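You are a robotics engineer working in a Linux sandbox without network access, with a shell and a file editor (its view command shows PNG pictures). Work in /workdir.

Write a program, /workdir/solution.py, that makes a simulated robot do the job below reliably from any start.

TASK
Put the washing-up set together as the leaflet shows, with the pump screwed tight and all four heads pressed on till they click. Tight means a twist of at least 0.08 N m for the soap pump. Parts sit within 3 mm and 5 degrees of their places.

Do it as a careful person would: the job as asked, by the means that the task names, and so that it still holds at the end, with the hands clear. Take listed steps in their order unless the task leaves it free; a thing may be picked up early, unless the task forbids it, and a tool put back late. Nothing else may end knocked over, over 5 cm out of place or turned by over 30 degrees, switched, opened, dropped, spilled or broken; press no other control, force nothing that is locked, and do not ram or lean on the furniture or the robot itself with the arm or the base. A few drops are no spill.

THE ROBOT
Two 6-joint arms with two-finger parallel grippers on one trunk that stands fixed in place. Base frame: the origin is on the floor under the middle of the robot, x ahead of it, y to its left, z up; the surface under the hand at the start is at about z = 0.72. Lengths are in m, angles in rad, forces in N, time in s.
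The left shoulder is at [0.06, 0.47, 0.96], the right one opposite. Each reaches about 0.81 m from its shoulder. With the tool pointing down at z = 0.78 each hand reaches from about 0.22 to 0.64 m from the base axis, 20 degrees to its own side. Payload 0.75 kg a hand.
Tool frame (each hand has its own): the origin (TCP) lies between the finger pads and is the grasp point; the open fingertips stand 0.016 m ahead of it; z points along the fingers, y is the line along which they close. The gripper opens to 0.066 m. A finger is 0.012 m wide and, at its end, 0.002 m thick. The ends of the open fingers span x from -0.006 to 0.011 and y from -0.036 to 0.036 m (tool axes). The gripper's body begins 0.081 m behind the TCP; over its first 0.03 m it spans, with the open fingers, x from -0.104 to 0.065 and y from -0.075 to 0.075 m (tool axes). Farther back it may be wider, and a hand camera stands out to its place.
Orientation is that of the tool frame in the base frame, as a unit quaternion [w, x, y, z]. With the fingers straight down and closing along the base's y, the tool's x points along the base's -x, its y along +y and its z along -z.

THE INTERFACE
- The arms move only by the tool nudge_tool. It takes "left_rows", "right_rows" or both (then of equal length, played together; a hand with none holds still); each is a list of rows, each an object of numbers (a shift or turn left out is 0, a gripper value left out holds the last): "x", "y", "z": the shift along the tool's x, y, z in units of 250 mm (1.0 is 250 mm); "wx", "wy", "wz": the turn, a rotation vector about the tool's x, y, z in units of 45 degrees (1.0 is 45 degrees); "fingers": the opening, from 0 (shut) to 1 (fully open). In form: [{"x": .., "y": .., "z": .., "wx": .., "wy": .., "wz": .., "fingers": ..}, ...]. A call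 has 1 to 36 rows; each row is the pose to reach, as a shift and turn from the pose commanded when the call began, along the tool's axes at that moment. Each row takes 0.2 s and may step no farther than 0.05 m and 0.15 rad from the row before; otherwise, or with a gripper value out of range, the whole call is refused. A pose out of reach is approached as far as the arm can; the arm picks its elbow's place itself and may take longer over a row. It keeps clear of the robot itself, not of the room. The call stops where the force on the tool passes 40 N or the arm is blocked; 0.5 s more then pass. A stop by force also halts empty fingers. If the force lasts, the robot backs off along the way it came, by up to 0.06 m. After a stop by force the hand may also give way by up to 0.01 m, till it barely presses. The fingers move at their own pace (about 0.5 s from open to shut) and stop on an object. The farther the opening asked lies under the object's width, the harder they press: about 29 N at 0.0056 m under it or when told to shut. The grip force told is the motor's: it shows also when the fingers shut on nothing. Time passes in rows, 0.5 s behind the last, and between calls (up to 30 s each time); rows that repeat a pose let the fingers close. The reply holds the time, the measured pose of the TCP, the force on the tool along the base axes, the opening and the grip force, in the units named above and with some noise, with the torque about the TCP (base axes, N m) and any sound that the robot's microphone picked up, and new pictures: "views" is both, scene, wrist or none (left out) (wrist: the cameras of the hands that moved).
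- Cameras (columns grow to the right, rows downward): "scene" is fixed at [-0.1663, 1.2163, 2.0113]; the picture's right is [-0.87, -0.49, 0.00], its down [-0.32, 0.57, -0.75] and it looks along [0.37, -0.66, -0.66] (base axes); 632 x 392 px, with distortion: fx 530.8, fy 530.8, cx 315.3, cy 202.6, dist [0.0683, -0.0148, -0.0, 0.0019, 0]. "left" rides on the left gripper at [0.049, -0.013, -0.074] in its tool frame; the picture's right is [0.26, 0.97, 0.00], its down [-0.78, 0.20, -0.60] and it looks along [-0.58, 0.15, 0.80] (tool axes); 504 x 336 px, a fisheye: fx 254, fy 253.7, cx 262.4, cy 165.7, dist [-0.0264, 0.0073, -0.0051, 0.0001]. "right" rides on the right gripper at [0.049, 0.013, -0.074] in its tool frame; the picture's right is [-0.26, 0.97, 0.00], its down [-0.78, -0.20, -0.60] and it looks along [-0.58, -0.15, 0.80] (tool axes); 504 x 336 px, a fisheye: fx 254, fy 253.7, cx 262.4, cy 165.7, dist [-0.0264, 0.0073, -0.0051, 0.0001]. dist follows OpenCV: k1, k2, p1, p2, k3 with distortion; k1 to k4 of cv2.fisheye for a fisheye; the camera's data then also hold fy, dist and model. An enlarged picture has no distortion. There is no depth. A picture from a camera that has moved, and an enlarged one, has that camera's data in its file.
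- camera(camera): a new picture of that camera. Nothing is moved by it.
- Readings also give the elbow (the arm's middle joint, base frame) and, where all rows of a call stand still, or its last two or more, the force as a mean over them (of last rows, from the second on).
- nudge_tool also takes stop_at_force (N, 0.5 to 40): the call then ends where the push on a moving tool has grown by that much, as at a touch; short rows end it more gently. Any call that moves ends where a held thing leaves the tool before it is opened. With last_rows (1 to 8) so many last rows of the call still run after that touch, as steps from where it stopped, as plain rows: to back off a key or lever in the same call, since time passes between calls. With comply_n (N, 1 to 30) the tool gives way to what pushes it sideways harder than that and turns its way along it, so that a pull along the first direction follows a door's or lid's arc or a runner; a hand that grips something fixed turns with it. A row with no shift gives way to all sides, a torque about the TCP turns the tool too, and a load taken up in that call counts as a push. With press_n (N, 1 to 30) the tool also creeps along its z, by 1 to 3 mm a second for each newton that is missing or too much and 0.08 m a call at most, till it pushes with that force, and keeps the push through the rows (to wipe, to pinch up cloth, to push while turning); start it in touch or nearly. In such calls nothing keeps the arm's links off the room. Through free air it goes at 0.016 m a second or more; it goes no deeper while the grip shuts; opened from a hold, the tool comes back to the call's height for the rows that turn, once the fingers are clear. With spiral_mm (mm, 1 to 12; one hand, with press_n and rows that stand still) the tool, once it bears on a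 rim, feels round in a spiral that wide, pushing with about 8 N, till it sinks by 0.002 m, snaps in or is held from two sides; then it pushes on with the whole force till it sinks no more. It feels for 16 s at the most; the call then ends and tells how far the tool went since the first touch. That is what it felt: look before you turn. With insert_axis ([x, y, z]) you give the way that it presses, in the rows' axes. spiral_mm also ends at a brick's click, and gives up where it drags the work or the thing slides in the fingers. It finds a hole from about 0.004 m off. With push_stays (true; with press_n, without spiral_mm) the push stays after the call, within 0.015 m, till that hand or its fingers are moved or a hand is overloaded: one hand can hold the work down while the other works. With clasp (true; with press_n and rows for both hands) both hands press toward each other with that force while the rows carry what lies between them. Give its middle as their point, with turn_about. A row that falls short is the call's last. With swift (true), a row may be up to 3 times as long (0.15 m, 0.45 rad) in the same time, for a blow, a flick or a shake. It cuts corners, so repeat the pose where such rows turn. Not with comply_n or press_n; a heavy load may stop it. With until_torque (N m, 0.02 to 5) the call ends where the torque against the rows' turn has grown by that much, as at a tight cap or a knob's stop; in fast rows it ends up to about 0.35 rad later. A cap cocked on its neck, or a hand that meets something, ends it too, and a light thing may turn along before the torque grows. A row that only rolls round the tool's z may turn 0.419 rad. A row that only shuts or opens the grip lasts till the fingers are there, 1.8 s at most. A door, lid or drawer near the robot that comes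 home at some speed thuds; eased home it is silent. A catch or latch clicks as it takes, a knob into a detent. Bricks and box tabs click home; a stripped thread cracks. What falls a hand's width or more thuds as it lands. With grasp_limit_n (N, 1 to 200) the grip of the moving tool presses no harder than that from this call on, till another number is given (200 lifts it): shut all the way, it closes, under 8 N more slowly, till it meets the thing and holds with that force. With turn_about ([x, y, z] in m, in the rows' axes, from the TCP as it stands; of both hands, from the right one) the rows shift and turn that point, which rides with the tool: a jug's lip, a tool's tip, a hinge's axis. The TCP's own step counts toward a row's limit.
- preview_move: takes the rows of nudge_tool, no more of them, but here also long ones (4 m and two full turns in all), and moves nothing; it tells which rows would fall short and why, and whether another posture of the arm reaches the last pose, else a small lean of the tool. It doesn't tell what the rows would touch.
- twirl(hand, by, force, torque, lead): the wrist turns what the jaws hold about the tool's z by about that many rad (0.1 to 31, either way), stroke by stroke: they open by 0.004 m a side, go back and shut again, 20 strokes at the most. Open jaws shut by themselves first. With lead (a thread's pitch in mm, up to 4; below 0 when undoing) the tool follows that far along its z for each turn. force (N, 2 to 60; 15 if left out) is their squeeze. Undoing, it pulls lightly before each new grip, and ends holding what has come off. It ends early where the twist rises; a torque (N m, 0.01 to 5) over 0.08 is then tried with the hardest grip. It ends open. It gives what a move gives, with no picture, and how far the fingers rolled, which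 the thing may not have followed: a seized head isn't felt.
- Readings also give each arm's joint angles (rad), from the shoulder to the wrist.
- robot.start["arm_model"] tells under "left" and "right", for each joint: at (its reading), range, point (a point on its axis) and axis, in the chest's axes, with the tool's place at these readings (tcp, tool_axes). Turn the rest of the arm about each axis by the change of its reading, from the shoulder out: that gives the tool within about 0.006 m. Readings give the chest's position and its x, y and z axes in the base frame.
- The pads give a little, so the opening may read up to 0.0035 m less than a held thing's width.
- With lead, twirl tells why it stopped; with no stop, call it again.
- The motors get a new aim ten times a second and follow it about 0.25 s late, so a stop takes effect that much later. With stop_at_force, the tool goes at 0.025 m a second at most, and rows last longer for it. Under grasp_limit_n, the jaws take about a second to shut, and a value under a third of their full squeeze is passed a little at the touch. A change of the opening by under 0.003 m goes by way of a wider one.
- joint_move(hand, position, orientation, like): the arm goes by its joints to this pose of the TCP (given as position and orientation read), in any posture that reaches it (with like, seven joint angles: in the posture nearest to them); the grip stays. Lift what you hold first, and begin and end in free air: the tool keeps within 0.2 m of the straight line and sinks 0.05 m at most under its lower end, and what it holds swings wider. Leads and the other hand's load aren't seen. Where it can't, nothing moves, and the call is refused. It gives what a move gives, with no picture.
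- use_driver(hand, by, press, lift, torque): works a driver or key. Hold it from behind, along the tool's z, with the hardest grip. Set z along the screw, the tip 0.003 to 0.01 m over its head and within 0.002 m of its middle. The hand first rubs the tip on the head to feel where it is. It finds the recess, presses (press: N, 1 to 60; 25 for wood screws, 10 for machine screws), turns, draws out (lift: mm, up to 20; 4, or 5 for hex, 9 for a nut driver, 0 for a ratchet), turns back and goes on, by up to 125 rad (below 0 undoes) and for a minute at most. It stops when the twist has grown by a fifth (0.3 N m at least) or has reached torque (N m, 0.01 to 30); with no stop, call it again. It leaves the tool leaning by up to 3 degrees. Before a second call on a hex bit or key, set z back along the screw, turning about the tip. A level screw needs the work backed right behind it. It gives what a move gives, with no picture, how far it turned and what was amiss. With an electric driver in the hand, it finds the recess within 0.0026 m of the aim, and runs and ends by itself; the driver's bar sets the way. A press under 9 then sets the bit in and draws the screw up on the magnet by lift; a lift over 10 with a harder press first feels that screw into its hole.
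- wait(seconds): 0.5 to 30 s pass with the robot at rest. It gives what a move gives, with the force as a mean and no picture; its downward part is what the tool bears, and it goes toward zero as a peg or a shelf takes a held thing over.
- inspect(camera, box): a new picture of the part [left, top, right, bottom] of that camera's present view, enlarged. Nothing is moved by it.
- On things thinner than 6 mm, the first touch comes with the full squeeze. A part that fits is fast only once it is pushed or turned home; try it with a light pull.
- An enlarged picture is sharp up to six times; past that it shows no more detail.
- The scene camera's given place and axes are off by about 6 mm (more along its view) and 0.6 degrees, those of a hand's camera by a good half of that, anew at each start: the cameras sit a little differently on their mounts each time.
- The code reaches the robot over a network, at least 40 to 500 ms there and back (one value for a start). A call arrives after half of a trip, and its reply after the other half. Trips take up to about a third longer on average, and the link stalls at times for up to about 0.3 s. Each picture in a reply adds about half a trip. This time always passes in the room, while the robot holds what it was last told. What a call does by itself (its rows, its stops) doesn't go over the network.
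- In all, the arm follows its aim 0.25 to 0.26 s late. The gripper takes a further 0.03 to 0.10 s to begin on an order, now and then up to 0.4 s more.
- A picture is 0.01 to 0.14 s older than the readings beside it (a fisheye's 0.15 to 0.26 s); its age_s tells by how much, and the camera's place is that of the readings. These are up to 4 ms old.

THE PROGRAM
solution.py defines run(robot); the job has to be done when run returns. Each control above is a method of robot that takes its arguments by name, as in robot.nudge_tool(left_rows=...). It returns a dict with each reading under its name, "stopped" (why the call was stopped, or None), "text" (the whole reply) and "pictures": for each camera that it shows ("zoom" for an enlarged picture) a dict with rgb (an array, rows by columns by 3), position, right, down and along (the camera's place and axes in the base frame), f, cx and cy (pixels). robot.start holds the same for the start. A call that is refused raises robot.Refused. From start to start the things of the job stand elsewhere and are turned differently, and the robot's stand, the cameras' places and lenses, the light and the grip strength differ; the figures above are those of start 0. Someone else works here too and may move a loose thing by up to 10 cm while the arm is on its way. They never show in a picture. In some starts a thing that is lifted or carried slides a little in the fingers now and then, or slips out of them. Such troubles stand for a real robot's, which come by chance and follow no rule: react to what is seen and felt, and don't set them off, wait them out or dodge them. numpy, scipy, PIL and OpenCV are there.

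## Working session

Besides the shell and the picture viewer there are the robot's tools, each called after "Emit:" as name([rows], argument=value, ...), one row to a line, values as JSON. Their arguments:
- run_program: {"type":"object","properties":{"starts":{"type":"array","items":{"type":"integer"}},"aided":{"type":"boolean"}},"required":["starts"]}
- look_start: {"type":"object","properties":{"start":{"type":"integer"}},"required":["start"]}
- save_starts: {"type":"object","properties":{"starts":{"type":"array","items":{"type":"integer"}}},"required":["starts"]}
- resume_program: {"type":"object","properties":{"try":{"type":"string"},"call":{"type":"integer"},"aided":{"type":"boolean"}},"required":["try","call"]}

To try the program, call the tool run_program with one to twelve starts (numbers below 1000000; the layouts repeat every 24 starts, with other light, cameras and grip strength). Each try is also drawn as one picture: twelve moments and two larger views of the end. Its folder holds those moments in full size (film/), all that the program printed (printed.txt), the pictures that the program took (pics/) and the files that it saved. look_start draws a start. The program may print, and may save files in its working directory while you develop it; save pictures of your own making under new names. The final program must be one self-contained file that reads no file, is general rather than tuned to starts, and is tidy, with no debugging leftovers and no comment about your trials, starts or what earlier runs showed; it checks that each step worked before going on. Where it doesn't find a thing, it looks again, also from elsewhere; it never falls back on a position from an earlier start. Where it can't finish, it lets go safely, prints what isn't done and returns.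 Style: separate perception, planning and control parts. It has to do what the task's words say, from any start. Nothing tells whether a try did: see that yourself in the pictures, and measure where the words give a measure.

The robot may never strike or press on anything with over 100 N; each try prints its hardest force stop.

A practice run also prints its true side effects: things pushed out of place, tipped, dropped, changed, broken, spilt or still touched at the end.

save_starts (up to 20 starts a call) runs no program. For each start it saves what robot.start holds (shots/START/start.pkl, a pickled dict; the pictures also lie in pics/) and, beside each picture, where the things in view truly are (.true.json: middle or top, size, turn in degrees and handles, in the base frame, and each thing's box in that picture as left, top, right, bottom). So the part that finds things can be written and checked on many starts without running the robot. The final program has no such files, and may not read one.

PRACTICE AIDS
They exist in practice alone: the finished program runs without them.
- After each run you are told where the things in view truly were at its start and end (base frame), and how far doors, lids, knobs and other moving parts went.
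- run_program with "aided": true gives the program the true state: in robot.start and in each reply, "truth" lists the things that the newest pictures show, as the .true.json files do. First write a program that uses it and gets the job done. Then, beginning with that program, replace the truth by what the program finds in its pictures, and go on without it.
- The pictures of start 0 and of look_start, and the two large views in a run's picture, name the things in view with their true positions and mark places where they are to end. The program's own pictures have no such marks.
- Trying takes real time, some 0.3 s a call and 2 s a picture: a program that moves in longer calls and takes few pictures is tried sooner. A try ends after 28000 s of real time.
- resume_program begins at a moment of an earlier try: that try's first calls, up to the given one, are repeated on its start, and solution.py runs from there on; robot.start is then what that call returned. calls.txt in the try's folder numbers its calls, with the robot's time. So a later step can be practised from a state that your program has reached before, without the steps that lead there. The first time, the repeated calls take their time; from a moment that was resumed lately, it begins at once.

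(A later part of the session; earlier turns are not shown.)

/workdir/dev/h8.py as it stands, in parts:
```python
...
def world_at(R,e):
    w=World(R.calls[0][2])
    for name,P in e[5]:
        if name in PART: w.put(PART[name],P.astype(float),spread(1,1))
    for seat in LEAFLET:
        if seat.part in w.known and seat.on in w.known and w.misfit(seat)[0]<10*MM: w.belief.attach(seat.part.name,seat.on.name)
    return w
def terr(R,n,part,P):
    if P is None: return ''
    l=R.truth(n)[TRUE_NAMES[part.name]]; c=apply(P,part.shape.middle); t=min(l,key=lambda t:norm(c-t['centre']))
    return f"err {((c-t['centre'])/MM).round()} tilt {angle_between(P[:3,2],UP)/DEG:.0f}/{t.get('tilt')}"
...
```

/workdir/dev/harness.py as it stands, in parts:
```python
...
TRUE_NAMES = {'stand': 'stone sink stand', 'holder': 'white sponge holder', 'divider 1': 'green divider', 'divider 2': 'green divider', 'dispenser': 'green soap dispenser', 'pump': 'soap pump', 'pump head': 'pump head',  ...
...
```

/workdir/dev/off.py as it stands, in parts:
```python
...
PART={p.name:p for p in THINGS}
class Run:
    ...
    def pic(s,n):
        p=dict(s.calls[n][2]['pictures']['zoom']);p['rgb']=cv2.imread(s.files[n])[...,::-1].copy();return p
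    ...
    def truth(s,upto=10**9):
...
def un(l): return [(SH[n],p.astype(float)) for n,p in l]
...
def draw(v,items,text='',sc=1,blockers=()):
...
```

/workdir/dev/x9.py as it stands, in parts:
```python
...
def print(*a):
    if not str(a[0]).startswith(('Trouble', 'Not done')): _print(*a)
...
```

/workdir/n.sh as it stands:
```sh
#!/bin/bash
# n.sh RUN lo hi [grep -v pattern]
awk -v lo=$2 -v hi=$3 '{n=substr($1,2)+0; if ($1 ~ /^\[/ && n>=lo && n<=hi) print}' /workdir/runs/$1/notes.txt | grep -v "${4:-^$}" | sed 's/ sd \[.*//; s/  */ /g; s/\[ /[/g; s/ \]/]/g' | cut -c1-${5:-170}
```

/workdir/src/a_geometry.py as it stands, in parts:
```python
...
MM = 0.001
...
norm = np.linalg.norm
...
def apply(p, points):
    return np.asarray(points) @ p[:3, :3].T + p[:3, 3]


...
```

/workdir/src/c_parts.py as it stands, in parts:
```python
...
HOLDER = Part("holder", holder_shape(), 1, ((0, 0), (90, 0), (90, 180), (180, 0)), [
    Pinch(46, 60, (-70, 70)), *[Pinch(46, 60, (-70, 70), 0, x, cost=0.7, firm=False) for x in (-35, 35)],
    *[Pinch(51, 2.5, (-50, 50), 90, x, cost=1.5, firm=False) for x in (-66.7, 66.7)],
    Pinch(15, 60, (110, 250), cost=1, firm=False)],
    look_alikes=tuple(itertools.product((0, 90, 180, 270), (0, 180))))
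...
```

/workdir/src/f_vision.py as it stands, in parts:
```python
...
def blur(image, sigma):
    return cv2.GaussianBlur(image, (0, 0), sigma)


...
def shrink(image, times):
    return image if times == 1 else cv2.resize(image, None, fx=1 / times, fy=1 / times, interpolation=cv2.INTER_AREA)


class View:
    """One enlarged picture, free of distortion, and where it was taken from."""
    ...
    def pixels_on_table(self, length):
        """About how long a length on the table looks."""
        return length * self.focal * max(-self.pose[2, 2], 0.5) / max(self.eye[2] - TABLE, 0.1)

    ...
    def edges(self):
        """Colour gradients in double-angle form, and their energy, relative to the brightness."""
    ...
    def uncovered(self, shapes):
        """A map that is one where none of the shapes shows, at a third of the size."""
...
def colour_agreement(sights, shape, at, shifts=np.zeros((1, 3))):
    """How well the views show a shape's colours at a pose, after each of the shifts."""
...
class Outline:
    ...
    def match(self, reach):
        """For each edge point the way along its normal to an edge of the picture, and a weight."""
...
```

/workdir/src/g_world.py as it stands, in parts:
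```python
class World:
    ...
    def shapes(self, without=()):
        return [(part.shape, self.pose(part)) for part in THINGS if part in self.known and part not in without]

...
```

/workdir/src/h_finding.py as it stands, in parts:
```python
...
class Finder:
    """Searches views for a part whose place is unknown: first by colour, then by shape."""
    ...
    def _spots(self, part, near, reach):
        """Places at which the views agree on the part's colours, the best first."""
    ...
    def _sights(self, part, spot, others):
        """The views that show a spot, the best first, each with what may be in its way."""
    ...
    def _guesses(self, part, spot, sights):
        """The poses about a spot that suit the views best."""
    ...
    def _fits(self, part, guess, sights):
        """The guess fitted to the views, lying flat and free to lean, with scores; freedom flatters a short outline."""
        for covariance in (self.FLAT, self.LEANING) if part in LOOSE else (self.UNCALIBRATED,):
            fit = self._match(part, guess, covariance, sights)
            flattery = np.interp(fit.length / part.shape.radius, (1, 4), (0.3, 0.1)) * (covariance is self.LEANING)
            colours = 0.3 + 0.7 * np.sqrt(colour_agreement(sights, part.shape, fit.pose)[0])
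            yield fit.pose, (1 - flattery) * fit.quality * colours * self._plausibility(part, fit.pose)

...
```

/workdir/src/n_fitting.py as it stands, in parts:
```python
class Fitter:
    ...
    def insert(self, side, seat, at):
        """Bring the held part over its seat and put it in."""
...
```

Emit:
run_program(starts=[54,56,57,58,59,60,61,62,65,91], aided=true)

```text
start 54: the program ran to its end; ended at 1491 s after 1045 calls; force stops 0; side effects: none; picture: runs/037_start54/film.png
truly, at the start (base frame, m): stone sink stand middle [0.524, -0.054, 0.748], turned 1.0 degrees; white sponge holder middle [0.703, 0.334, 0.759], turned -11.0 degrees; green divider middle [0.443, 0.225, 0.768], turned -90.0 degrees; green divider middle [0.502, 0.225, 0.768], turned -90.0 degrees; green soap dispenser middle [0.338, 0.282, 0.77], turned -14.0 degrees; pink sponge block middle [0.321, 0.162, 0.762], turned 151.0 degrees; blue scouring block middle [0.43, 0.363, 0.771], turned -141.0 degrees; teal tipped brush handle middle [0.645, -0.385, 0.784], turned -90.0 degrees; orange tipped brush handle middle [0.645, -0.225, 0.784], turned -90.0 degrees; purple tipped brush handle middle [0.645, -0.305, 0.784], turned -90.0 degrees; soap pump middle [0.499, 0.148, 0.735], turned -71.0 degrees; pump head middle [0.465, 0.086, 0.73], turned 165.0 degrees; teal bottle brush head middle [0.423, -0.269, 0.764], turned 70.0 degrees; orange pot brush head middle [0.477, -0.462, 0.745], turned -54.0 degrees; purple sponge head middle [0.371, -0.041, 0.753], turned -68.0 degrees; walnut drying board middle [0.55, -0.305, 0.737], turned -90.0 degrees
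truly, at the end (base frame, m): stone sink stand middle [0.33, 0.02, 0.748], turned 7.0 degrees; white sponge holder middle [0.333, -0.006, 0.763], turned 7.0 degrees; green divider middle [0.322, -0.007, 0.775], turned -83.0 degrees; green divider middle [0.36, -0.003, 0.775], turned -83.0 degrees; green soap dispenser middle [0.295, -0.012, 0.786], turned 8.0 degrees; pink sponge block middle [0.342, -0.005, 0.778], turned -173.0 degrees; blue scouring block middle [0.38, 0.0, 0.778], turned 7.0 degrees; teal tipped brush handle middle [0.26, 0.056, 0.795], turned -44.0 degrees; orange tipped brush handle middle [0.324, 0.065, 0.795], turned -65.0 degrees; purple tipped brush handle middle [0.388, 0.073, 0.795], turned -60.0 degrees; soap pump middle [0.295, -0.012, 0.807], turned -24.0 degrees; pump head middle [0.296, -0.022, 0.864], turned 7.0 degrees; teal bottle brush head middle [0.26, 0.056, 0.875], turned 138.0 degrees; orange pot brush head middle [0.325, 0.066, 0.866], turned 138.0 degrees; purple sponge head middle [0.389, 0.074, 0.873], turned -154.0 degrees; walnut drying board middle [0.55, -0.305, 0.737], turned -90.0 degrees
The washing-up set is put together.
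calls 1045 real 1765 in calls 1340 cpu 202 MB 236

start 56: the program ran to its end; ended at 1518 s after 1014 calls; force stops 0; side effects: none; picture: runs/037_start56/film.png
truly, at the start (base frame, m): stone sink stand middle [0.402, -0.087, 0.748], turned -96.0 degrees; white sponge holder middle [0.642, 0.129, 0.76], turned -36.0 degrees; green divider middle [0.493, 0.175, 0.768], turned -90.0 degrees; green divider middle [0.552, 0.175, 0.768], turned -90.0 degrees; green soap dispenser middle [0.706, 0.355, 0.779], turned -59.0 degrees; pink sponge block middle [0.646, 0.461, 0.762], turned 78.0 degrees; blue scouring block middle [0.403, 0.291, 0.734], turned -125.0 degrees; teal tipped brush handle middle [0.695, -0.435, 0.784], turned -90.0 degrees; orange tipped brush handle middle [0.695, -0.275, 0.784], turned -90.0 degrees; purple tipped brush handle middle [0.695, -0.355, 0.784], turned -90.0 degrees; soap pump middle [0.568, 0.017, 0.735], turned -23.0 degrees; pump head middle [0.467, 0.063, 0.73], turned -30.0 degrees; teal bottle brush head middle [0.533, -0.282, 0.764], turned -108.0 degrees; orange pot brush head middle [0.57, -0.531, 0.745], turned -17.0 degrees; purple sponge head middle [0.797, -0.402, 0.753], turned -132.0 degrees; beech drying board middle [0.6, 0.245, 0.749], turned -90.0 degrees
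truly, at the end (base frame, m): stone sink stand middle [0.313, -0.014, 0.748], turned -83.0 degrees; white sponge holder middle [0.286, -0.017, 0.763], turned -84.0 degrees; green divider middle [0.29, -0.044, 0.775], turned 6.0 degrees; green divider middle [0.286, -0.006, 0.775], turned 6.0 degrees; green soap dispenser middle [0.282, 0.022, 0.786], turned -174.0 degrees; pink sponge block middle [0.288, -0.025, 0.778], turned 96.0 degrees; blue scouring block middle [0.292, -0.063, 0.778], turned 97.0 degrees; teal tipped brush handle middle [0.351, 0.056, 0.795], turned -10.0 degrees; orange tipped brush handle middle [0.358, -0.009, 0.795], turned -8.0 degrees; purple tipped brush handle middle [0.366, -0.073, 0.795], turned -70.0 degrees; soap pump middle [0.282, 0.022, 0.807], turned -128.0 degrees; pump head middle [0.271, 0.021, 0.864], turned -84.0 degrees; teal bottle brush head middle [0.351, 0.056, 0.875], turned -27.0 degrees; orange pot brush head middle [0.358, -0.009, 0.866], turned 70.0 degrees; purple sponge head middle [0.366, -0.073, 0.873], turned 26.0 degrees; walnut drying board middle [0.6, -0.355, 0.737], turned -90.0 degrees
The washing-up set is put together.
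calls 1014 real 1714 in calls 1290 cpu 197 MB 263

start 57: the program ran to its end; ended at 1773 s after 1105 calls; force stops 0; side effects: none; picture: runs/037_start57/film.png
truly, at the start (base frame, m): stone sink stand middle [0.474, -0.072, 0.748], turned 6.0 degrees; white sponge holder middle [0.757, 0.248, 0.758], turned -18.0 degrees; green divider middle [0.493, 0.175, 0.768], turned -90.0 degrees; green divider middle [0.552, 0.175, 0.768], turned -90.0 degrees; green soap dispenser middle [0.354, 0.128, 0.77], turned -145.0 degrees; pink sponge block middle [0.587, 0.306, 0.771], turned 28.0 degrees; blue scouring block middle [0.4, 0.299, 0.734], turned -52.0 degrees; teal tipped brush handle middle [0.695, -0.435, 0.784], turned -90.0 degrees; orange tipped brush handle middle [0.695, -0.275, 0.784], turned -90.0 degrees; purple tipped brush handle middle [0.695, -0.355, 0.784], turned -90.0 degrees; soap pump middle [0.672, 0.364, 0.744], turned -32.0 degrees; pump head middle [0.429, 0.06, 0.73], turned 91.0 degrees; teal bottle brush head middle [0.602, -0.341, 0.764], turned 30.0 degrees; orange pot brush head middle [0.44, -0.275, 0.745], turned 8.0 degrees; purple sponge head middle [0.654, -0.522, 0.753], turned -144.0 degrees; wooden tray middle [0.5, 0.798, 0.737], turned -90.0 degrees
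truly, at the end (base frame, m): stone sink stand middle [0.339, 0.003, 0.748], turned 27.0 degrees; white sponge holder middle [0.351, -0.021, 0.763], turned 26.0 degrees; green divider middle [0.341, -0.025, 0.775], turned -64.0 degrees; green divider middle [0.375, -0.009, 0.775], turned -64.0 degrees; green soap dispenser middle [0.316, -0.037, 0.786], turned 117.0 degrees; pink sponge block middle [0.358, -0.018, 0.778], turned -154.0 degrees; blue scouring block middle [0.394, 0.0, 0.778], turned 26.0 degrees; teal tipped brush handle middle [0.261, 0.015, 0.795], turned -35.0 degrees; orange tipped brush handle middle [0.319, 0.043, 0.795], turned -93.0 degrees; purple tipped brush handle middle [0.377, 0.073, 0.795], turned -57.0 degrees; soap pump middle [0.316, -0.037, 0.807], turned 47.0 degrees; pump head middle [0.321, -0.046, 0.864], turned 26.0 degrees; teal bottle brush head middle [0.261, 0.015, 0.875], turned 88.0 degrees; orange pot brush head middle [0.319, 0.043, 0.865], turned 66.0 degrees; purple sponge head middle [0.377, 0.073, 0.873], turned -82.0 degrees; walnut drying board middle [0.6, -0.355, 0.737], turned -90.0 degrees
The washing-up set is put together.
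calls 1105 real 1963 in calls 1556 cpu 193 MB 258

start 58: the program ran to its end; ended at 1516 s after 973 calls; force stops 0; side effects: none; picture: runs/037_start58/film.png
truly, at the start (base frame, m): stone sink stand middle [0.531, -0.003, 0.748], turned -3.0 degrees; white sponge holder middle [0.56, 0.465, 0.757], turned -88.0 degrees; green divider middle [0.442, 0.225, 0.768], turned -90.0 degrees; green divider middle [0.502, 0.225, 0.768], turned -90.0 degrees; green soap dispenser middle [0.49, 0.09, 0.759], turned -93.0 degrees; pink sponge block middle [0.366, 0.257, 0.734], turned -114.0 degrees; blue scouring block middle [0.295, 0.169, 0.762], turned -101.0 degrees; teal tipped brush handle middle [0.645, -0.385, 0.784], turned -90.0 degrees; orange tipped brush handle middle [0.645, -0.225, 0.784], turned -90.0 degrees; purple tipped brush handle middle [0.645, -0.305, 0.784], turned -90.0 degrees; soap pump middle [0.637, 0.447, 0.735], turned -156.0 degrees; pump head middle [0.579, 0.23, 0.739], turned 63.0 degrees; teal bottle brush head middle [0.38, -0.232, 0.755], turned 30.0 degrees; orange pot brush head middle [0.621, -0.48, 0.745], turned -140.0 degrees; purple sponge head middle [0.524, -0.472, 0.753], turned -114.0 degrees; walnut drying board middle [0.55, -0.305, 0.737], turned -90.0 degrees
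truly, at the end (base frame, m): stone sink stand middle [0.333, 0.013, 0.748], turned 5.0 degrees; white sponge holder middle [0.336, -0.014, 0.763], turned 5.0 degrees; green divider middle [0.325, -0.015, 0.775], turned -85.0 degrees; green divider middle [0.363, -0.012, 0.775], turned -85.0 degrees; green soap dispenser middle [0.297, -0.019, 0.786], turned 5.0 degrees; pink sponge block middle [0.344, -0.014, 0.778], turned 5.0 degrees; blue scouring block middle [0.383, -0.01, 0.778], turned -175.0 degrees; teal tipped brush handle middle [0.265, 0.052, 0.795], turned -18.0 degrees; orange tipped brush handle middle [0.329, 0.058, 0.795], turned -65.0 degrees; purple tipped brush handle middle [0.394, 0.064, 0.795], turned -52.0 degrees; soap pump middle [0.297, -0.019, 0.807], turned -51.0 degrees; pump head middle [0.298, -0.029, 0.864], turned 5.0 degrees; teal bottle brush head middle [0.265, 0.053, 0.875], turned 93.0 degrees; orange pot brush head middle [0.329, 0.058, 0.866], turned -100.0 degrees; purple sponge head middle [0.394, 0.065, 0.873], turned -35.0 degrees; walnut drying board middle [0.55, -0.305, 0.737], turned -90.0 degrees
The washing-up set is put together.
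calls 973 real 1702 in calls 1287 cpu 191 MB 232

start 59: the program ran to its end; ended at 1958 s after 1111 calls; force stops 0; side effects: none; picture: runs/037_start59/film.png
truly, at the start (base frame, m): stone sink stand middle [0.542, -0.017, 0.748], turned 77.0 degrees; white sponge holder middle [0.715, 0.32, 0.757], turned 116.0 degrees; green divider middle [0.443, 0.225, 0.768], turned -90.0 degrees; green divider middle [0.502, 0.225, 0.768], turned -90.0 degrees; green soap dispenser middle [0.324, 0.325, 0.744], turned 12.0 degrees; pink sponge block middle [0.34, 0.017, 0.762], turned 86.0 degrees; blue scouring block middle [0.412, 0.088, 0.762], turned 86.0 degrees; teal tipped brush handle middle [0.645, -0.385, 0.784], turned -90.0 degrees; orange tipped brush handle middle [0.645, -0.225, 0.784], turned -90.0 degrees; purple tipped brush handle middle [0.645, -0.305, 0.784], turned -90.0 degrees; soap pump middle [0.566, 0.137, 0.734], turned -41.0 degrees; pump head middle [0.577, 0.456, 0.73], turned 15.0 degrees; teal bottle brush head middle [0.626, -0.456, 0.755], turned -179.0 degrees; orange pot brush head middle [0.506, -0.345, 0.754], turned 170.0 degrees; purple sponge head middle [0.433, -0.37, 0.762], turned 104.0 degrees; walnut drying board middle [0.55, -0.305, 0.737], turned -90.0 degrees
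truly, at the end (base frame, m): stone sink stand middle [0.328, 0.03, 0.748], turned 82.0 degrees; white sponge holder middle [0.355, 0.026, 0.763], turned 81.0 degrees; green divider middle [0.359, 0.053, 0.775], turned -9.0 degrees; green divider middle [0.353, 0.015, 0.775], turned -9.0 degrees; green soap dispenser middle [0.349, -0.014, 0.786], turned 81.0 degrees; pink sponge block middle [0.356, 0.035, 0.778], turned 81.0 degrees; blue scouring block middle [0.362, 0.072, 0.778], turned 81.0 degrees; teal tipped brush handle middle [0.274, -0.028, 0.795], turned -51.0 degrees; orange tipped brush handle middle [0.284, 0.036, 0.795], turned -49.0 degrees; purple tipped brush handle middle [0.293, 0.101, 0.795], turned -34.0 degrees; soap pump middle [0.349, -0.014, 0.807], turned -20.0 degrees; pump head middle [0.359, -0.016, 0.864], turned 82.0 degrees; teal bottle brush head middle [0.274, -0.028, 0.875], turned -98.0 degrees; orange pot brush head middle [0.284, 0.036, 0.865], turned -139.0 degrees; purple sponge head middle [0.293, 0.101, 0.873], turned -167.0 degrees; beech drying board middle [0.55, 0.295, 0.749], turned -90.0 degrees
The washing-up set is put together.
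calls 1111 real 2045 in calls 1661 cpu 195 MB 256

start 60: the program ran to its end; ended at 1667 s after 1058 calls; force stops 0; side effects: none; picture: runs/037_start60/film.png
truly, at the start (base frame, m): stone sink stand middle [0.453, -0.134, 0.748], turned -81.0 degrees; white sponge holder middle [0.635, 0.225, 0.76], turned -94.0 degrees; green divider middle [0.493, 0.125, 0.768], turned -90.0 degrees; green divider middle [0.552, 0.125, 0.768], turned -90.0 degrees; green soap dispenser middle [0.542, 0.398, 0.744], turned 159.0 degrees; pink sponge block middle [0.327, 0.189, 0.762], turned 87.0 degrees; blue scouring block middle [0.481, 0.244, 0.771], turned 102.0 degrees; teal tipped brush handle middle [0.695, -0.485, 0.784], turned -90.0 degrees; orange tipped brush handle middle [0.695, -0.325, 0.784], turned -90.0 degrees; purple tipped brush handle middle [0.695, -0.405, 0.784], turned -90.0 degrees; soap pump middle [0.415, 0.13, 0.735], turned -113.0 degrees; pump head middle [0.442, 0.068, 0.73], turned 5.0 degrees; teal bottle brush head middle [0.461, -0.318, 0.764], turned -52.0 degrees; orange pot brush head middle [0.598, -0.317, 0.754], turned 91.0 degrees; purple sponge head middle [0.755, -0.526, 0.753], turned -102.0 degrees; walnut drying board middle [0.6, -0.405, 0.737], turned -90.0 degrees
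truly, at the end (base frame, m): stone sink stand middle [0.354, -0.005, 0.748], turned -47.0 degrees; white sponge holder middle [0.334, -0.023, 0.763], turned -47.0 degrees; green divider middle [0.353, -0.044, 0.775], turned -136.0 degrees; green divider middle [0.326, -0.016, 0.775], turned -137.0 degrees; green soap dispenser middle [0.307, 0.004, 0.786], turned 133.0 degrees; pink sponge block middle [0.34, -0.029, 0.778], turned 133.0 degrees; blue scouring block middle [0.367, -0.058, 0.778], turned 133.0 degrees; teal tipped brush handle middle [0.343, 0.073, 0.795], turned -42.0 degrees; orange tipped brush handle middle [0.387, 0.026, 0.795], turned -4.0 degrees; purple tipped brush handle middle [0.431, -0.022, 0.795], turned -37.0 degrees; soap pump middle [0.307, 0.004, 0.807], turned -42.0 degrees; pump head middle [0.3, -0.004, 0.864], turned -46.0 degrees; teal bottle brush head middle [0.343, 0.073, 0.875], turned -86.0 degrees; orange pot brush head middle [0.387, 0.026, 0.866], turned 134.0 degrees; purple sponge head middle [0.432, -0.021, 0.873], turned -14.0 degrees; walnut drying board middle [0.6, -0.405, 0.737], turned -90.0 degrees
Trouble: the stand is not where it was.
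The washing-up set is put together.
calls 1058 real 1822 in calls 1417 cpu 202 MB 236

start 61: the program ran to its end; ended at 1839 s after 1133 calls; force stops 0; side effects: none; picture: runs/037_start61/film.png
truly, at the start (base frame, m): stone sink stand middle [0.547, 0.009, 0.748], turned 93.0 degrees; white sponge holder middle [0.704, 0.371, 0.757], turned -92.0 degrees; green divider middle [0.443, 0.225, 0.768], turned -90.0 degrees; green divider middle [0.502, 0.225, 0.768], turned -90.0 degrees; green soap dispenser middle [0.495, 0.391, 0.779], turned 118.0 degrees; pink sponge block middle [0.619, 0.361, 0.771], turned -43.0 degrees; blue scouring block middle [0.416, 0.098, 0.762], turned -110.0 degrees; teal tipped brush handle middle [0.645, -0.385, 0.784], turned -90.0 degrees; orange tipped brush handle middle [0.645, -0.225, 0.784], turned -90.0 degrees; purple tipped brush handle middle [0.645, -0.305, 0.784], turned -90.0 degrees; soap pump middle [0.347, 0.123, 0.735], turned -84.0 degrees; pump head middle [0.608, 0.233, 0.739], turned 51.0 degrees; teal bottle brush head middle [0.319, -0.362, 0.738], turned 94.0 degrees; orange pot brush head middle [0.506, -0.34, 0.754], turned -27.0 degrees; purple sponge head middle [0.383, -0.132, 0.753], turned -173.0 degrees; walnut drying board middle [0.55, -0.305, 0.737], turned -90.0 degrees
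truly, at the end (base frame, m): stone sink stand middle [0.302, 0.046, 0.748], turned 101.0 degrees; white sponge holder middle [0.328, 0.051, 0.763], turned 101.0 degrees; green divider middle [0.331, 0.04, 0.775], turned 11.0 degrees; green divider middle [0.324, 0.079, 0.775], turned 11.0 degrees; green soap dispenser middle [0.335, 0.013, 0.786], turned 10.0 degrees; pink sponge block middle [0.327, 0.059, 0.778], turned -79.0 degrees; blue scouring block middle [0.321, 0.096, 0.778], turned -80.0 degrees; teal tipped brush handle middle [0.271, -0.027, 0.795], turned -37.0 degrees; orange tipped brush handle middle [0.258, 0.037, 0.795], turned -40.0 degrees; purple tipped brush handle middle [0.245, 0.101, 0.795], turned -32.0 degrees; soap pump middle [0.335, 0.013, 0.807], turned -36.0 degrees; pump head middle [0.345, 0.015, 0.864], turned 102.0 degrees; teal bottle brush head middle [0.271, -0.027, 0.875], turned 28.0 degrees; orange pot brush head middle [0.258, 0.037, 0.865], turned 47.0 degrees; purple sponge head middle [0.245, 0.102, 0.873], turned -158.0 degrees; walnut drying board middle [0.55, -0.305, 0.737], turned -90.0 degrees
Trouble: the holder was not found.
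Trouble: a move ended early: stopped in row 3 (left hand): the held thing left the tool; the commanded pose is now the measured one.
The washing-up set is put together.
calls 1133 real 2346 in calls 1741 cpu 346 MB 260

start 62: the program ran to its end; ended at 1545 s after 1011 calls; force stops 0; side effects: none; picture: runs/037_start62/film.png
truly, at the start (base frame, m): stone sink stand middle [0.41, -0.148, 0.748], turned -12.0 degrees; white sponge holder middle [0.605, 0.14, 0.76], turned 53.0 degrees; green divider middle [0.443, 0.125, 0.768], turned -90.0 degrees; green divider middle [0.502, 0.125, 0.768], turned -90.0 degrees; green soap dispenser middle [0.562, 0.317, 0.779], turned 138.0 degrees; pink sponge block middle [0.715, 0.189, 0.762], turned -79.0 degrees; blue scouring block middle [0.351, 0.141, 0.734], turned 10.0 degrees; teal tipped brush handle middle [0.645, -0.485, 0.784], turned -90.0 degrees; orange tipped brush handle middle [0.645, -0.325, 0.784], turned -90.0 degrees; purple tipped brush handle middle [0.645, -0.405, 0.784], turned -90.0 degrees; soap pump middle [0.48, 0.047, 0.739], turned 52.0 degrees; pump head middle [0.374, 0.312, 0.73], turned 36.0 degrees; teal bottle brush head middle [0.57, -0.216, 0.755], turned 113.0 degrees; orange pot brush head middle [0.624, -0.568, 0.745], turned -105.0 degrees; purple sponge head middle [0.456, -0.3, 0.762], turned 11.0 degrees; walnut drying board middle [0.55, -0.405, 0.737], turned -90.0 degrees
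truly, at the end (base frame, m): stone sink stand middle [0.344, 0.0, 0.748], turned -3.0 degrees; white sponge holder middle [0.342, -0.028, 0.763], turned -3.0 degrees; green divider middle [0.331, -0.028, 0.775], turned -93.0 degrees; green divider middle [0.369, -0.03, 0.775], turned -93.0 degrees; green soap dispenser middle [0.304, -0.026, 0.786], turned 176.0 degrees; pink sponge block middle [0.351, -0.028, 0.778], turned -3.0 degrees; blue scouring block middle [0.389, -0.03, 0.778], turned 177.0 degrees; teal tipped brush handle middle [0.281, 0.048, 0.795], turned -1.0 degrees; orange tipped brush handle middle [0.347, 0.045, 0.795], turned -62.0 degrees; purple tipped brush handle middle [0.411, 0.041, 0.795], turned -34.0 degrees; soap pump middle [0.304, -0.026, 0.807], turned 162.0 degrees; pump head middle [0.303, -0.036, 0.864], turned -4.0 degrees; teal bottle brush head middle [0.282, 0.05, 0.875], turned 157.0 degrees; orange pot brush head middle [0.347, 0.045, 0.866], turned 60.0 degrees; purple sponge head middle [0.412, 0.041, 0.873], turned -36.0 degrees; walnut drying board middle [0.55, -0.405, 0.737], turned -90.0 degrees
The washing-up set is put together.
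calls 1011 real 1700 in calls 1299 cpu 193 MB 258

start 65: the program ran to its end; ended at 1766 s after 1093 calls; force stops 0; side effects: none; picture: runs/037_start65/film.png
truly, at the start (base frame, m): stone sink stand middle [0.52, -0.062, 0.748], turned -26.0 degrees; white sponge holder middle [0.357, 0.167, 0.751], turned 110.0 degrees; green divider middle [0.443, 0.175, 0.768], turned -90.0 degrees; green divider middle [0.502, 0.175, 0.768], turned -90.0 degrees; green soap dispenser middle [0.376, 0.322, 0.77], turned -161.0 degrees; pink sponge block middle [0.75, 0.31, 0.734], turned 179.0 degrees; blue scouring block middle [0.363, 0.405, 0.762], turned -94.0 degrees; teal tipped brush handle middle [0.645, -0.435, 0.784], turned -90.0 degrees; orange tipped brush handle middle [0.645, -0.275, 0.784], turned -90.0 degrees; purple tipped brush handle middle [0.645, -0.355, 0.784], turned -90.0 degrees; soap pump middle [0.635, 0.379, 0.743], turned -47.0 degrees; pump head middle [0.492, 0.095, 0.729], turned 26.0 degrees; teal bottle brush head middle [0.597, -0.528, 0.755], turned 139.0 degrees; orange pot brush head middle [0.448, -0.598, 0.745], turned 164.0 degrees; purple sponge head middle [0.464, -0.162, 0.739], turned -13.0 degrees; walnut drying board middle [0.55, -0.355, 0.737], turned -90.0 degrees
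truly, at the end (base frame, m): stone sink stand middle [0.345, 0.041, 0.748], turned -35.0 degrees; white sponge holder middle [0.329, 0.02, 0.763], turned -35.0 degrees; green divider middle [0.351, 0.004, 0.775], turned -125.0 degrees; green divider middle [0.32, 0.025, 0.775], turned -125.0 degrees; green soap dispenser middle [0.298, 0.041, 0.786], turned -124.0 degrees; pink sponge block middle [0.337, 0.016, 0.778], turned -34.0 degrees; blue scouring block middle [0.368, -0.007, 0.778], turned 145.0 degrees; teal tipped brush handle middle [0.317, 0.116, 0.795], turned -37.0 degrees; orange tipped brush handle middle [0.371, 0.078, 0.795], turned -30.0 degrees; purple tipped brush handle middle [0.424, 0.041, 0.795], turned -44.0 degrees; soap pump middle [0.298, 0.041, 0.807], turned 24.0 degrees; pump head middle [0.292, 0.033, 0.864], turned -33.0 degrees; teal bottle brush head middle [0.317, 0.116, 0.875], turned -88.0 degrees; orange pot brush head middle [0.371, 0.078, 0.866], turned 39.0 degrees; purple sponge head middle [0.424, 0.04, 0.873], turned 108.0 degrees; walnut drying board middle [0.55, -0.355, 0.737], turned -90.0 degrees
The washing-up set is put together.
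calls 1093 real 1985 in calls 1560 cpu 207 MB 227

start 91: the program ran to its end; ended at 1525 s after 1078 calls; force stops 0; side effects: none; picture: runs/037_start91/film.png
truly, at the start (base frame, m): stone sink stand middle [0.432, -0.04, 0.748], turned 24.0 degrees; white sponge holder middle [0.655, 0.4, 0.76], turned 106.0 degrees; green divider middle [0.443, 0.225, 0.768], turned -90.0 degrees; green divider middle [0.502, 0.225, 0.768], turned -90.0 degrees; green soap dispenser middle [0.554, 0.086, 0.744], turned -86.0 degrees; pink sponge block middle [0.296, 0.161, 0.762], turned 171.0 degrees; blue scouring block middle [0.36, 0.312, 0.762], turned -36.0 degrees; teal tipped brush handle middle [0.645, -0.385, 0.784], turned -90.0 degrees; orange tipped brush handle middle [0.645, -0.225, 0.784], turned -90.0 degrees; purple tipped brush handle middle [0.645, -0.305, 0.784], turned -90.0 degrees; soap pump middle [0.653, -0.095, 0.735], turned -10.0 degrees; pump head middle [0.495, 0.288, 0.739], turned 10.0 degrees; teal bottle brush head middle [0.45, -0.185, 0.764], turned 90.0 degrees; orange pot brush head middle [0.587, -0.342, 0.754], turned -104.0 degrees; purple sponge head middle [0.595, -0.422, 0.762], turned -26.0 degrees; walnut drying board middle [0.55, -0.305, 0.737], turned -90.0 degrees
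truly, at the end (base frame, m): stone sink stand middle [0.353, -0.009, 0.748], turned 30.0 degrees; white sponge holder middle [0.367, -0.034, 0.763], turned 30.0 degrees; green divider middle [0.357, -0.04, 0.775], turned -60.0 degrees; green divider middle [0.391, -0.02, 0.775], turned -60.0 degrees; green soap dispenser middle [0.333, -0.054, 0.786], turned -59.0 degrees; pink sponge block middle [0.374, -0.03, 0.778], turned 31.0 degrees; blue scouring block middle [0.407, -0.01, 0.778], turned 31.0 degrees; teal tipped brush handle middle [0.274, -0.004, 0.795], turned -36.0 degrees; orange tipped brush handle middle [0.33, 0.03, 0.795], turned -26.0 degrees; purple tipped brush handle middle [0.387, 0.062, 0.795], turned -38.0 degrees; soap pump middle [0.333, -0.054, 0.807], turned 21.0 degrees; pump head middle [0.339, -0.063, 0.864], turned 31.0 degrees; teal bottle brush head middle [0.274, -0.004, 0.875], turned 119.0 degrees; orange pot brush head middle [0.33, 0.03, 0.866], turned -26.0 degrees; purple sponge head middle [0.387, 0.063, 0.873], turned -13.0 degrees; walnut drying board middle [0.55, -0.305, 0.737], turned -90.0 degrees
The washing-up set is put together.
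calls 1078 real 1724 in calls 1327 cpu 200 MB 251
```

```bash
cd /workdir; python dev/sc.py '037*' | cut -c1-220; cat dev/sc.py; ./n.sh 037_start61 66 330 "see\|line\|view\|lower\|ROUTE" 140 | head -50
```

```text
037_start54 orange pot brush head 1.5 | purple sponge head 1.4 | green divider 1.2 | angle 2 []
037_start56 blue scouring block FLIP 1.4 | teal bottle brush head 1.3 | teal tipped brush handle 1.3 | angle 1 ['blue scouring block FLIP']
037_start57 pump head 2.0 | soap pump 1.8 | green soap dispenser 1.8 | angle 1 ['blue scouring block FLIP']
037_start58 soap pump 1.8 | green soap dispenser 1.8 | purple sponge head 1.5 | angle 1 ['pink sponge block FLIP']
037_start59 pump head 2.3 | green soap dispenser 1.7 | soap pump 1.7 | angle 2 []
037_start60 pump head 2.0 | soap pump 1.3 | green soap dispenser 1.3 | angle 1 []
037_start61 blue scouring block 2.4 | pump head 1.2 | teal bottle brush head 1.0 | angle 2 []
037_start62 green divider 2.2 | teal bottle brush head 1.8 | green divider 1.7 | angle 2 []
037_start65 pink sponge block 2.1 | green divider 1.9 | blue scouring block 1.4 | angle 2 []
037_start91 pump head 2.4 | green soap dispenser 2.1 | soap pump 2.1 | angle 1 []
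# worst true errors per run (needs aided log or true_end text)
import sys,pickle,glob,os,re,numpy as np
G={'white sponge holder':[(0,-27,763,0,360)],'green divider':[(-11,-27,775,90,180),(28,-27,775,90,180)],'green soap dispenser':[(-39,-27,786,0,90)],'soap pump':[(-39,-27,807,0,0)],'pump head':[(-39,-37.4,864,0,360)],
'blue scouring block':[(47.5,-27,778,0,180)],'pink sponge block':[(8.5,-27,778,0,180)],'teal tipped brush handle':[(-65,45,795,0,0)],'orange tipped brush handle':[(0,45,795,0,0)],'purple tipped brush handle':[(65,45,795,0,0)],
'teal bottle brush head':[(-65,45,875,0,0)],'orange pot brush head':[(0,45,865.5,0,0)],'purple sponge head':[(65,45,873,0,0)]}
def score(T):
    S=T['stone sink stand'][0];a=np.radians(S['yaw']);R=np.array([[np.cos(a),np.sin(a)],[-np.sin(a),np.cos(a)]]);out=[]
    for n,gs in G.items():
        if n not in T: out.append((0,0,n+' unseen'));continue
        for g in gs:
            es=[]
            for t in T[n]:
                p=np.r_[R@np.subtract(t['centre'],S['centre'])[:2],t['centre'][2]]*1000
                y=abs((t['yaw']-S['yaw']-g[3]+g[4]/2)%g[4]-g[4]/2) if g[4] else 0;tl=t.get('tilt',0)
                es.append((np.linalg.norm(p-g[:3]),np.hypot(y,min(tl,180-tl)),n+(' FLIP' if tl>90 else '')))
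            out.append(min(es))
    return out
for pat in sys.argv[1:]:
  for d in sorted(glob.glob('/workdir/runs/'+pat),key=lambda d:(d.split('_')[0],int(d.split('start')[1]))):
    T={}
    for e in pickle.load(open(d+'/log.pkl','rb')):
        if e[0]=='call' and e[4].get('truth'):
            s={}
            for t in e[4]['truth']: s.setdefault(t['name'],[]).append(t)
            T.update({k:v for k,v in s.items() if len(v)>=len(T.get(k,[]))})
    o=score(T);print(os.path.basename(d),' | '.join(f'{e[2]} {e[0]:.1f}' for e in sorted(o)[::-1][:3]),'| angle %.0f'%max(e[1] for e in o),[e[2] for e in o if 'FLIP' in e[2] or 'unseen' in e[2]])
[98] FIND holder 22 0.2 [517 66 781] tilt 117 yaw -178 true-err [-188. -277. 10.] tilt 14 yaw -92.0
[98] FIND holder 22 0.09 [531 45 748] tilt 90 yaw 93 true-err [-142. -324. -9.] tilt 14 yaw -92.0
[98] TROUBLE the holder was not found
[98] STATE stand cpu 117 real 451
[103] FIND stand 2 0.69 [550 14 720] tilt 0 yaw 93 true-err [3. 5. 1.] tilt 0 yaw 93.0
[107] FIND blue block 2 0.82 [419 101 720] tilt 0 yaw 71 true-err [3. 3. 0.] tilt 0 yaw -110.0
[107] PLAN blue block aside 0.1 l p[0 0 72] a0 t0
[114] grip left 0.0 -> 27.8 32.9
[128] CAUGHT to -40.0 h -0.31 lat [-1.25 0.95 0.]
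[129] grip left 37.0 -> 37.0 0.0
[134] FIND pump 2 0.48 [407 131 735] tilt 89 yaw -85 true-err [3. 0. 1.] tilt 90 yaw -84.0
[134] PLAN pump aside 0.4 l p[0 0 85] a90 t1
[142] grip left 0.0 -> 30.0 33.5
[155] CAUGHT to -40.0 h 1.32 lat [-1.29 -0.07 0.]
[156] grip left 39.0 -> 38.5 0.0
[168] grip left 0.0 -> 25.9 33.1
[179] grip left 35.0 -> 34.8 0.0
[184] FIND stand 2 0.7 [305 47 720] tilt 0 yaw 102 true-err [3. 1. 1.] tilt 0 yaw 101.0
[184] STATE holder cpu 141 real 596
[218] FIND holder 22 0.28 [699 416 728] tilt 13 yaw 89 true-err [2. 45. 1.] tilt 14 yaw -92.0
[218] FIND holder 22 0.05 [362 58 710] tilt 89 yaw 102 true-err [-372. -320. -46.] tilt 14 yaw -92.0
[223] FIND holder 2 0.45 [698 376 727] tilt 14 yaw -91 true-err [1. 5. 0.] tilt 14 yaw -92.0
[223] PLAN holder exact none
[223] PLAN holder aside 3.5 l p[-67 0 51] a40 t26
[232] grip left 0.0 -> 2.2 33.7
[234] TEXT nudge_tool stopped in row 3 (left hand): the held thing left the tool; the commanded pose is now the measured one ['stopped in ro
[234] TROUBLE a move ended early: stopped in row 3 (left hand): the held thing left the tool; the commanded pose is now the measured one
[235] grip left 10.5 -> 10.0 0.0
[237] STATE stand cpu 199 real 737
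[241] FIND stand 2 0.69 [305 47 720] tilt 0 yaw 102 true-err [3. 1. 1.] tilt 0 yaw 101.0
[249] FIND holder 4 0.5 [711 378 726] tilt 11 yaw -87 true-err [1. 5. 0.] tilt 11 yaw -88.0
[253] FIND holder 2 0.5 [711 378 725] tilt 11 yaw -87 true-err [1. 5. -1.] tilt 11 yaw -88.0
[253] PLAN holder exact none
[253] PLAN holder aside 3.5 l p[-67 0 51] a40 t29
[262] grip left 0.0 -> 2.2 32.8
[275] CAUGHT to -40.0 h -1.09 lat [-0.3 1.03 0.]
[276] grip left 10.5 -> 10.0 0.1
[281] FIND holder 2 0.52 [372 374 720] tilt 0 yaw 90 true-err [1. 3. -0.] tilt 0 yaw 90.0
[281] PLAN holder exact 0.1 l p[0 0 46] a10 t10
[289] grip left 0.0 -> 59.2 32.7
[310] grip left 66.0 -> 65.9 0.2
[313] FITTED holder [0.5 0.1 0.1] [0.6 0. -0.4]
[313] STATE divider 1 cpu 243 real 894
[318] FIND divider 1 2 0.58 [447 228 729] tilt 3 yaw 90 true-err [2. 3. -0.] tilt 4 yaw -90.0
[318] PLAN divider 1 exact 0.2 l p[0 0 67] a0 t4
[325] grip left 0.0 -> 1.9 33.0
```

```bash
cd /workdir && grep -h "FIND" runs/03[3-7]*/notes.txt | awk '$1=="[65]"' | sed 's/\[65\] FIND //' | python -c "
import sys,re,collections
D=collections.defaultdict(list)
for l in sys.stdin:
    m=re.match(r'(.*?) 22 ([0-9.]+)',l)
    if m: D[m[1]].append(float(m[2]))
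for k,v in D.items(): print(k,len(v),sorted(v)[:7],sorted(v)[len(v)//2])
"; cat > tmp/t.py <<'E'
import sys; sys.path.insert(0,'/workdir/dev')
from h8 import *
R=Run('037_start61'); part=HOLDER
e=[e for e in R.L if e[0]=='find' and e[1]==98][-1]; w=world_at(R,e); w.known.discard(part)
views=[View(R.pic(k),P,un(h)) for k,P,h in e[4]]; F=Finder(w,views); others=w.shapes()
good=[e for e in R.L if e[0]=='find' and e[1]==223][-1][3]; good=good[0] if isinstance(good,tuple) else good
for spot in F._spots(part,None,.15):
    s=F._sights(part,spot,others)[:4]; print(spot.round(3),[(round(sc,2),terr(R,98,part,at)) for g in F._guesses(part,spot,s[:3]) for at,sc in F._fits(part,g,s)][1::2])
s=F._sights(part,apply(good,part.mark),others)[:4]; fs=list(F._fits(part,good,s)); print([f[1] for f in fs], colour_agreement(s,part.shape,good))
cv2.imwrite('/workdir/tmp/a.png',np.hstack([draw(v,[(part.shape,fs[1][0])],'',0.8,b) for v,b in s]))
E
python tmp/t.py
```

```text
dispenser 46 [0.47, 0.49, 0.49, 0.52, 0.54, 0.54, 0.54] 0.63
blue block 46 [0.65, 0.66, 0.67, 0.71, 0.71, 0.73, 0.74] 0.8
pink block 46 [0.66, 0.67, 0.67, 0.68, 0.69, 0.69, 0.7] 0.76
divider 1 46 [0.54, 0.56, 0.56, 0.56, 0.56, 0.57, 0.57] 0.6
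divider 2 46 [0.43, 0.44, 0.45, 0.48, 0.48, 0.49, 0.51] 0.58
holder 46 [0.2, 0.47, 0.48, 0.49, 0.49, 0.49, 0.5] 0.54
teal handle 46 [0.58, 0.59, 0.6, 0.62, 0.63, 0.64, 0.65] 0.68
purple handle 46 [0.58, 0.61, 0.62, 0.62, 0.63, 0.64, 0.65] 0.69
purple head 46 [0.64, 0.66, 0.66, 0.67, 0.68, 0.68, 0.68] 0.75
orange handle 46 [0.57, 0.6, 0.61, 0.62, 0.63, 0.63, 0.63] 0.66
teal head 46 [0.41, 0.42, 0.47, 0.51, 0.52, 0.6, 0.61] 0.7
orange head 46 [0.57, 0.6, 0.63, 0.65, 0.65, 0.66, 0.69] 0.76
pump head 46 [0.4, 0.46, 0.5, 0.5, 0.5, 0.5, 0.51] 0.59
pump 46 [0.46, 0.48, 0.51, 0.52, 0.52, 0.52, 0.52] 0.58Traceback (most recent call last):
  File "/workdir/tmp/t.py", line 4, in <module>
    e=[e for e in R.L if e[0]=='find' and e[1]==98][-1]; w=world_at(R,e); w.known.discard(part)
                                                           ~~~~~~~~^^^^^
  File "/workdir/dev/h8.py", line 9, in world_at
    if seat.part in w.known and seat.on in w.known and w.misfit(seat)[0]<10*MM: w.belief.attach(seat.part.name,seat.on.name)
                                                       ~~~~~~~~^^^^^^
  File "<string>", line 1079, in misfit
  File "<string>", line 1073, in seated_pose
  File "<string>", line 1029, in pose
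  File "<string>", line 633, in pose
KeyError: 'holder'
```

View /workdir/tmp/a.png

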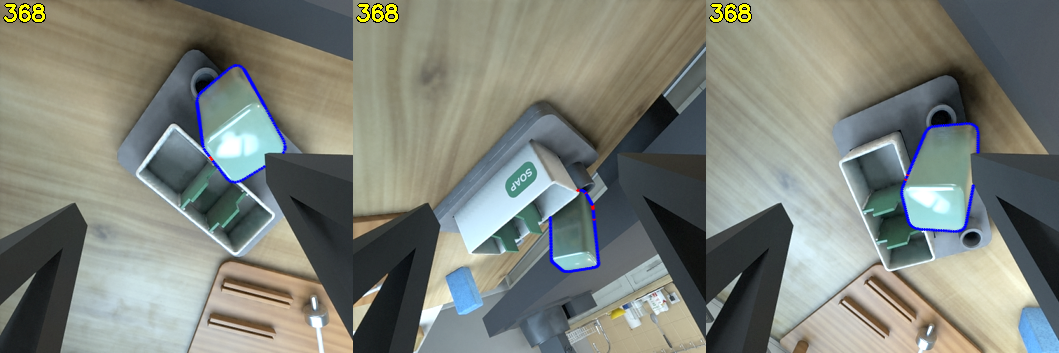

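```bash
cd /workdir && sed -i 's/if seat.part in w.known and seat.on in w.known and/if HOLDER in w.known and seat.part in w.known and seat.on in w.known and/' dev/h8.py && python tmp/t.py | sed 's/np.float64//g; s/  */ /g'
```

```text
[0.52 0.12 0.75] [((0.21), 'err [-171. -279. 23.] tilt 101/14'), ((0.2), 'err [-190. -280. 10.] tilt 85/14'), ((0.19), 'err [-165. -280. 7.] tilt 95/14')]
[0.62 0.6 0.75] [((0.0), 'err [-118. 257. -5.] tilt 65/14'), ((0.0), 'err [-127. 268. -4.] tilt 94/14'), ((0.0), 'err [-111. 265. -2.] tilt 178/14')]
[ 0.57 -0.09 0.75] [((0.17), 'err [-169. -438. 7.] tilt 84/14'), ((0.19), 'err [-171. -437. 5.] tilt 174/14'), ((0.18), 'err [-166. -437. 5.] tilt 174/14')]
[0.56 0.6 0.75] [((0.0), 'err [-133. 267. -3.] tilt 94/14'), ((0.0), 'err [-138. 254. 1.] tilt 65/14'), ((0.0), 'err [-135. 266. -4.] tilt 179/14')]
[0.68 0.6 0.75] [((0.0), 'err [-14. 263. -12.] tilt 67/14'), ((0.0), 'err [ 2. 252. -7.] tilt 87/14'), ((0.0), 'err [-16. 263. -12.] tilt 67/14')]
[(0.4721290515070308), (0.4242878478617076)] [0.19]
```

View /workdir/tmp/a.png

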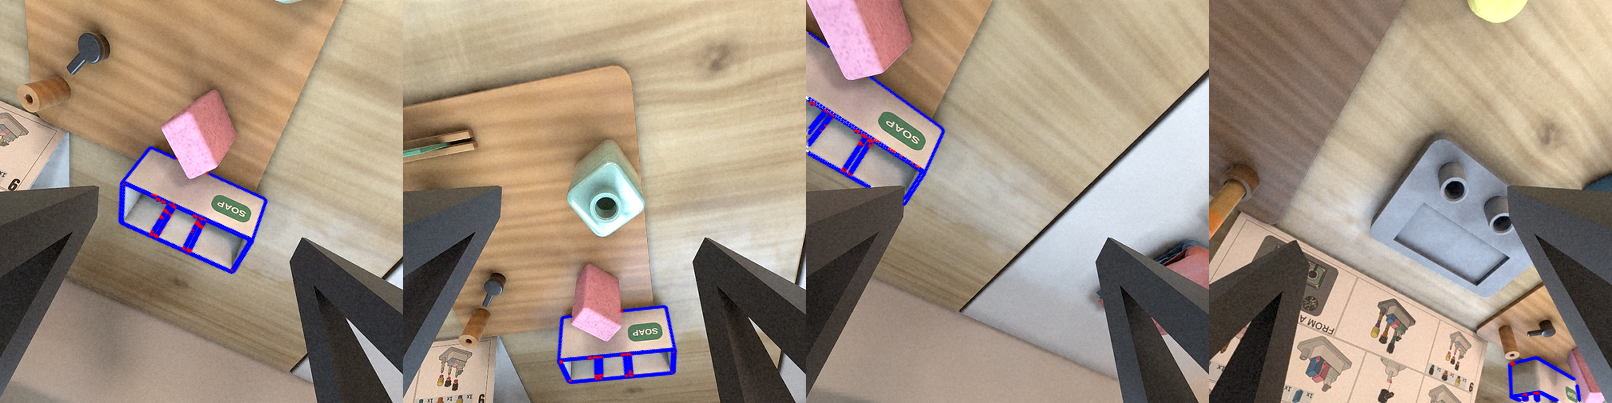

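```bash
cd /workdir && cat > dev/i3.py <<'E'
# rank of the true place among the survey's spots, by variant
import sys; sys.path.insert(0,'/workdir/dev')
from h8 import *
Finder.SPOTS=25
L0=View.likeness
def busy(v):
    e=shrink(v.edges[...,2],3); return blur((e/(e+View.CONTRAST**2)).astype(np.float32)*v.uncovered(v.hands),np.clip(v.pixels_on_table(8*MM)/3,1,12))
def L1(v,c): return L0(v,c)*np.clip(4*busy(v),0.1,1)
def L2(v,c): return (0.15+0.85*L0(v,c))*np.clip(4*busy(v),0.05,1)
for r in sum((runs(g) for g in sys.argv[1].split(',')),[]):
    R=Run(r); views=None; out=[]
    for name in sys.argv[2:]:
        part=PART[name]; e=[e for e in R.L if e[0]=='find' and e[2]==name][0]; w=world_at(R,e); w.known.discard(part)
        views=views or [View(R.pic(k),P,un(h)) for k,P,h in e[4]]; c=np.array(R.truth(e[1])[TRUE_NAMES[name]][0]['centre']); o=[]
        for L in (L0,L1,L2):
            View.likeness=L; d=[norm((s-c)[:2]) for s in Finder(w,views)._spots(part,None,.15)]
            o.append(next((f'{k}({x/MM:.0f})' for k,x in enumerate(d) if x<.045),'-'))
        out.append(name+' '+' '.join(o))
    print(r,' | '.join(out),flush=True)
E
(python dev/i3.py '037*' holder pump "pump head" > tmp/o1.txt & python dev/i3.py '036*' holder pump "pump head" > tmp/o2.txt; wait); cat tmp/o[12].txt
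```

```text
037_start54 holder 0(15) 0(19) 0(19) | pump 0(34) 0(34) 0(34) | pump head 0(7) 0(7) 0(7)
037_start56 holder 2(21) 2(21) 2(21) | pump 0(31) 0(31) 0(31) | pump head 0(5) 0(5) 0(5)
037_start57 holder 4(19) 4(19) 0(21) | pump 0(20) 0(20) 0(20) | pump head 0(9) 0(9) 0(9)
037_start58 holder 0(28) 0(28) 0(28) | pump 0(30) 0(30) 0(30) | pump head 2(9) 2(9) 2(9)
037_start59 holder 0(29) 0(29) 0(29) | pump 0(37) 0(37) 0(37) | pump head 0(13) 0(13) 0(13)
037_start60 holder 0(13) 0(13) 0(13) | pump 0(37) 0(37) 0(37) | pump head 0(17) 0(17) 0(17)
037_start61 holder - - - | pump 0(35) 0(35) 0(35) | pump head 1(9) 1(9) 1(9)
037_start62 holder 0(39) 0(39) 0(39) | pump 0(32) 0(32) 0(32) | pump head 0(20) 0(20) 0(20)
037_start65 holder 1(17) 2(17) 2(34) | pump 0(18) 0(18) 0(18) | pump head 0(12) 0(12) 0(12)
037_start91 holder 0(33) 0(33) 0(33) | pump 0(29) 0(29) 0(29) | pump head 0(9) 0(9) 0(9)
036_start34 holder 1(38) 1(38) - | pump 0(11) 0(11) 0(11) | pump head 0(7) 0(7) 0(7)
036_start35 holder 0(30) 0(30) 0(30) | pump 0(43) 0(43) 0(43) | pump head 0(13) 0(13) 0(13)
036_start36 holder 0(14) 0(14) 0(13) | pump 0(43) 0(43) 0(43) | pump head 0(17) 0(17) 0(17)
036_start39 holder 0(21) 0(21) 0(27) | pump 0(23) 0(23) 0(23) | pump head 0(3) 0(3) 0(3)
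036_start40 holder 0(35) 0(35) 0(35) | pump 2(31) 2(31) 2(31) | pump head 0(16) 0(16) 0(16)
036_start48 holder 1(27) 1(22) 1(22) | pump 0(39) 0(39) 0(39) | pump head 0(13) 0(13) 0(13)
036_start50 holder 0(33) 0(33) 0(33) | pump 0(39) 0(39) 0(39) | pump head 0(5) 0(5) 0(5)
036_start51 holder 0(20) 0(20) 0(20) | pump 0(34) 0(34) 0(34) | pump head 0(20) 0(20) 0(20)
036_start52 holder 0(23) 0(27) 0(27) | pump 0(29) 0(29) 0(29) | pump head 0(11) 0(11) 0(11)
036_start53 holder 0(39) 0(39) 0(39) | pump 0(24) 0(24) 0(31) | pump head 0(16) 0(16) 0(16)
```

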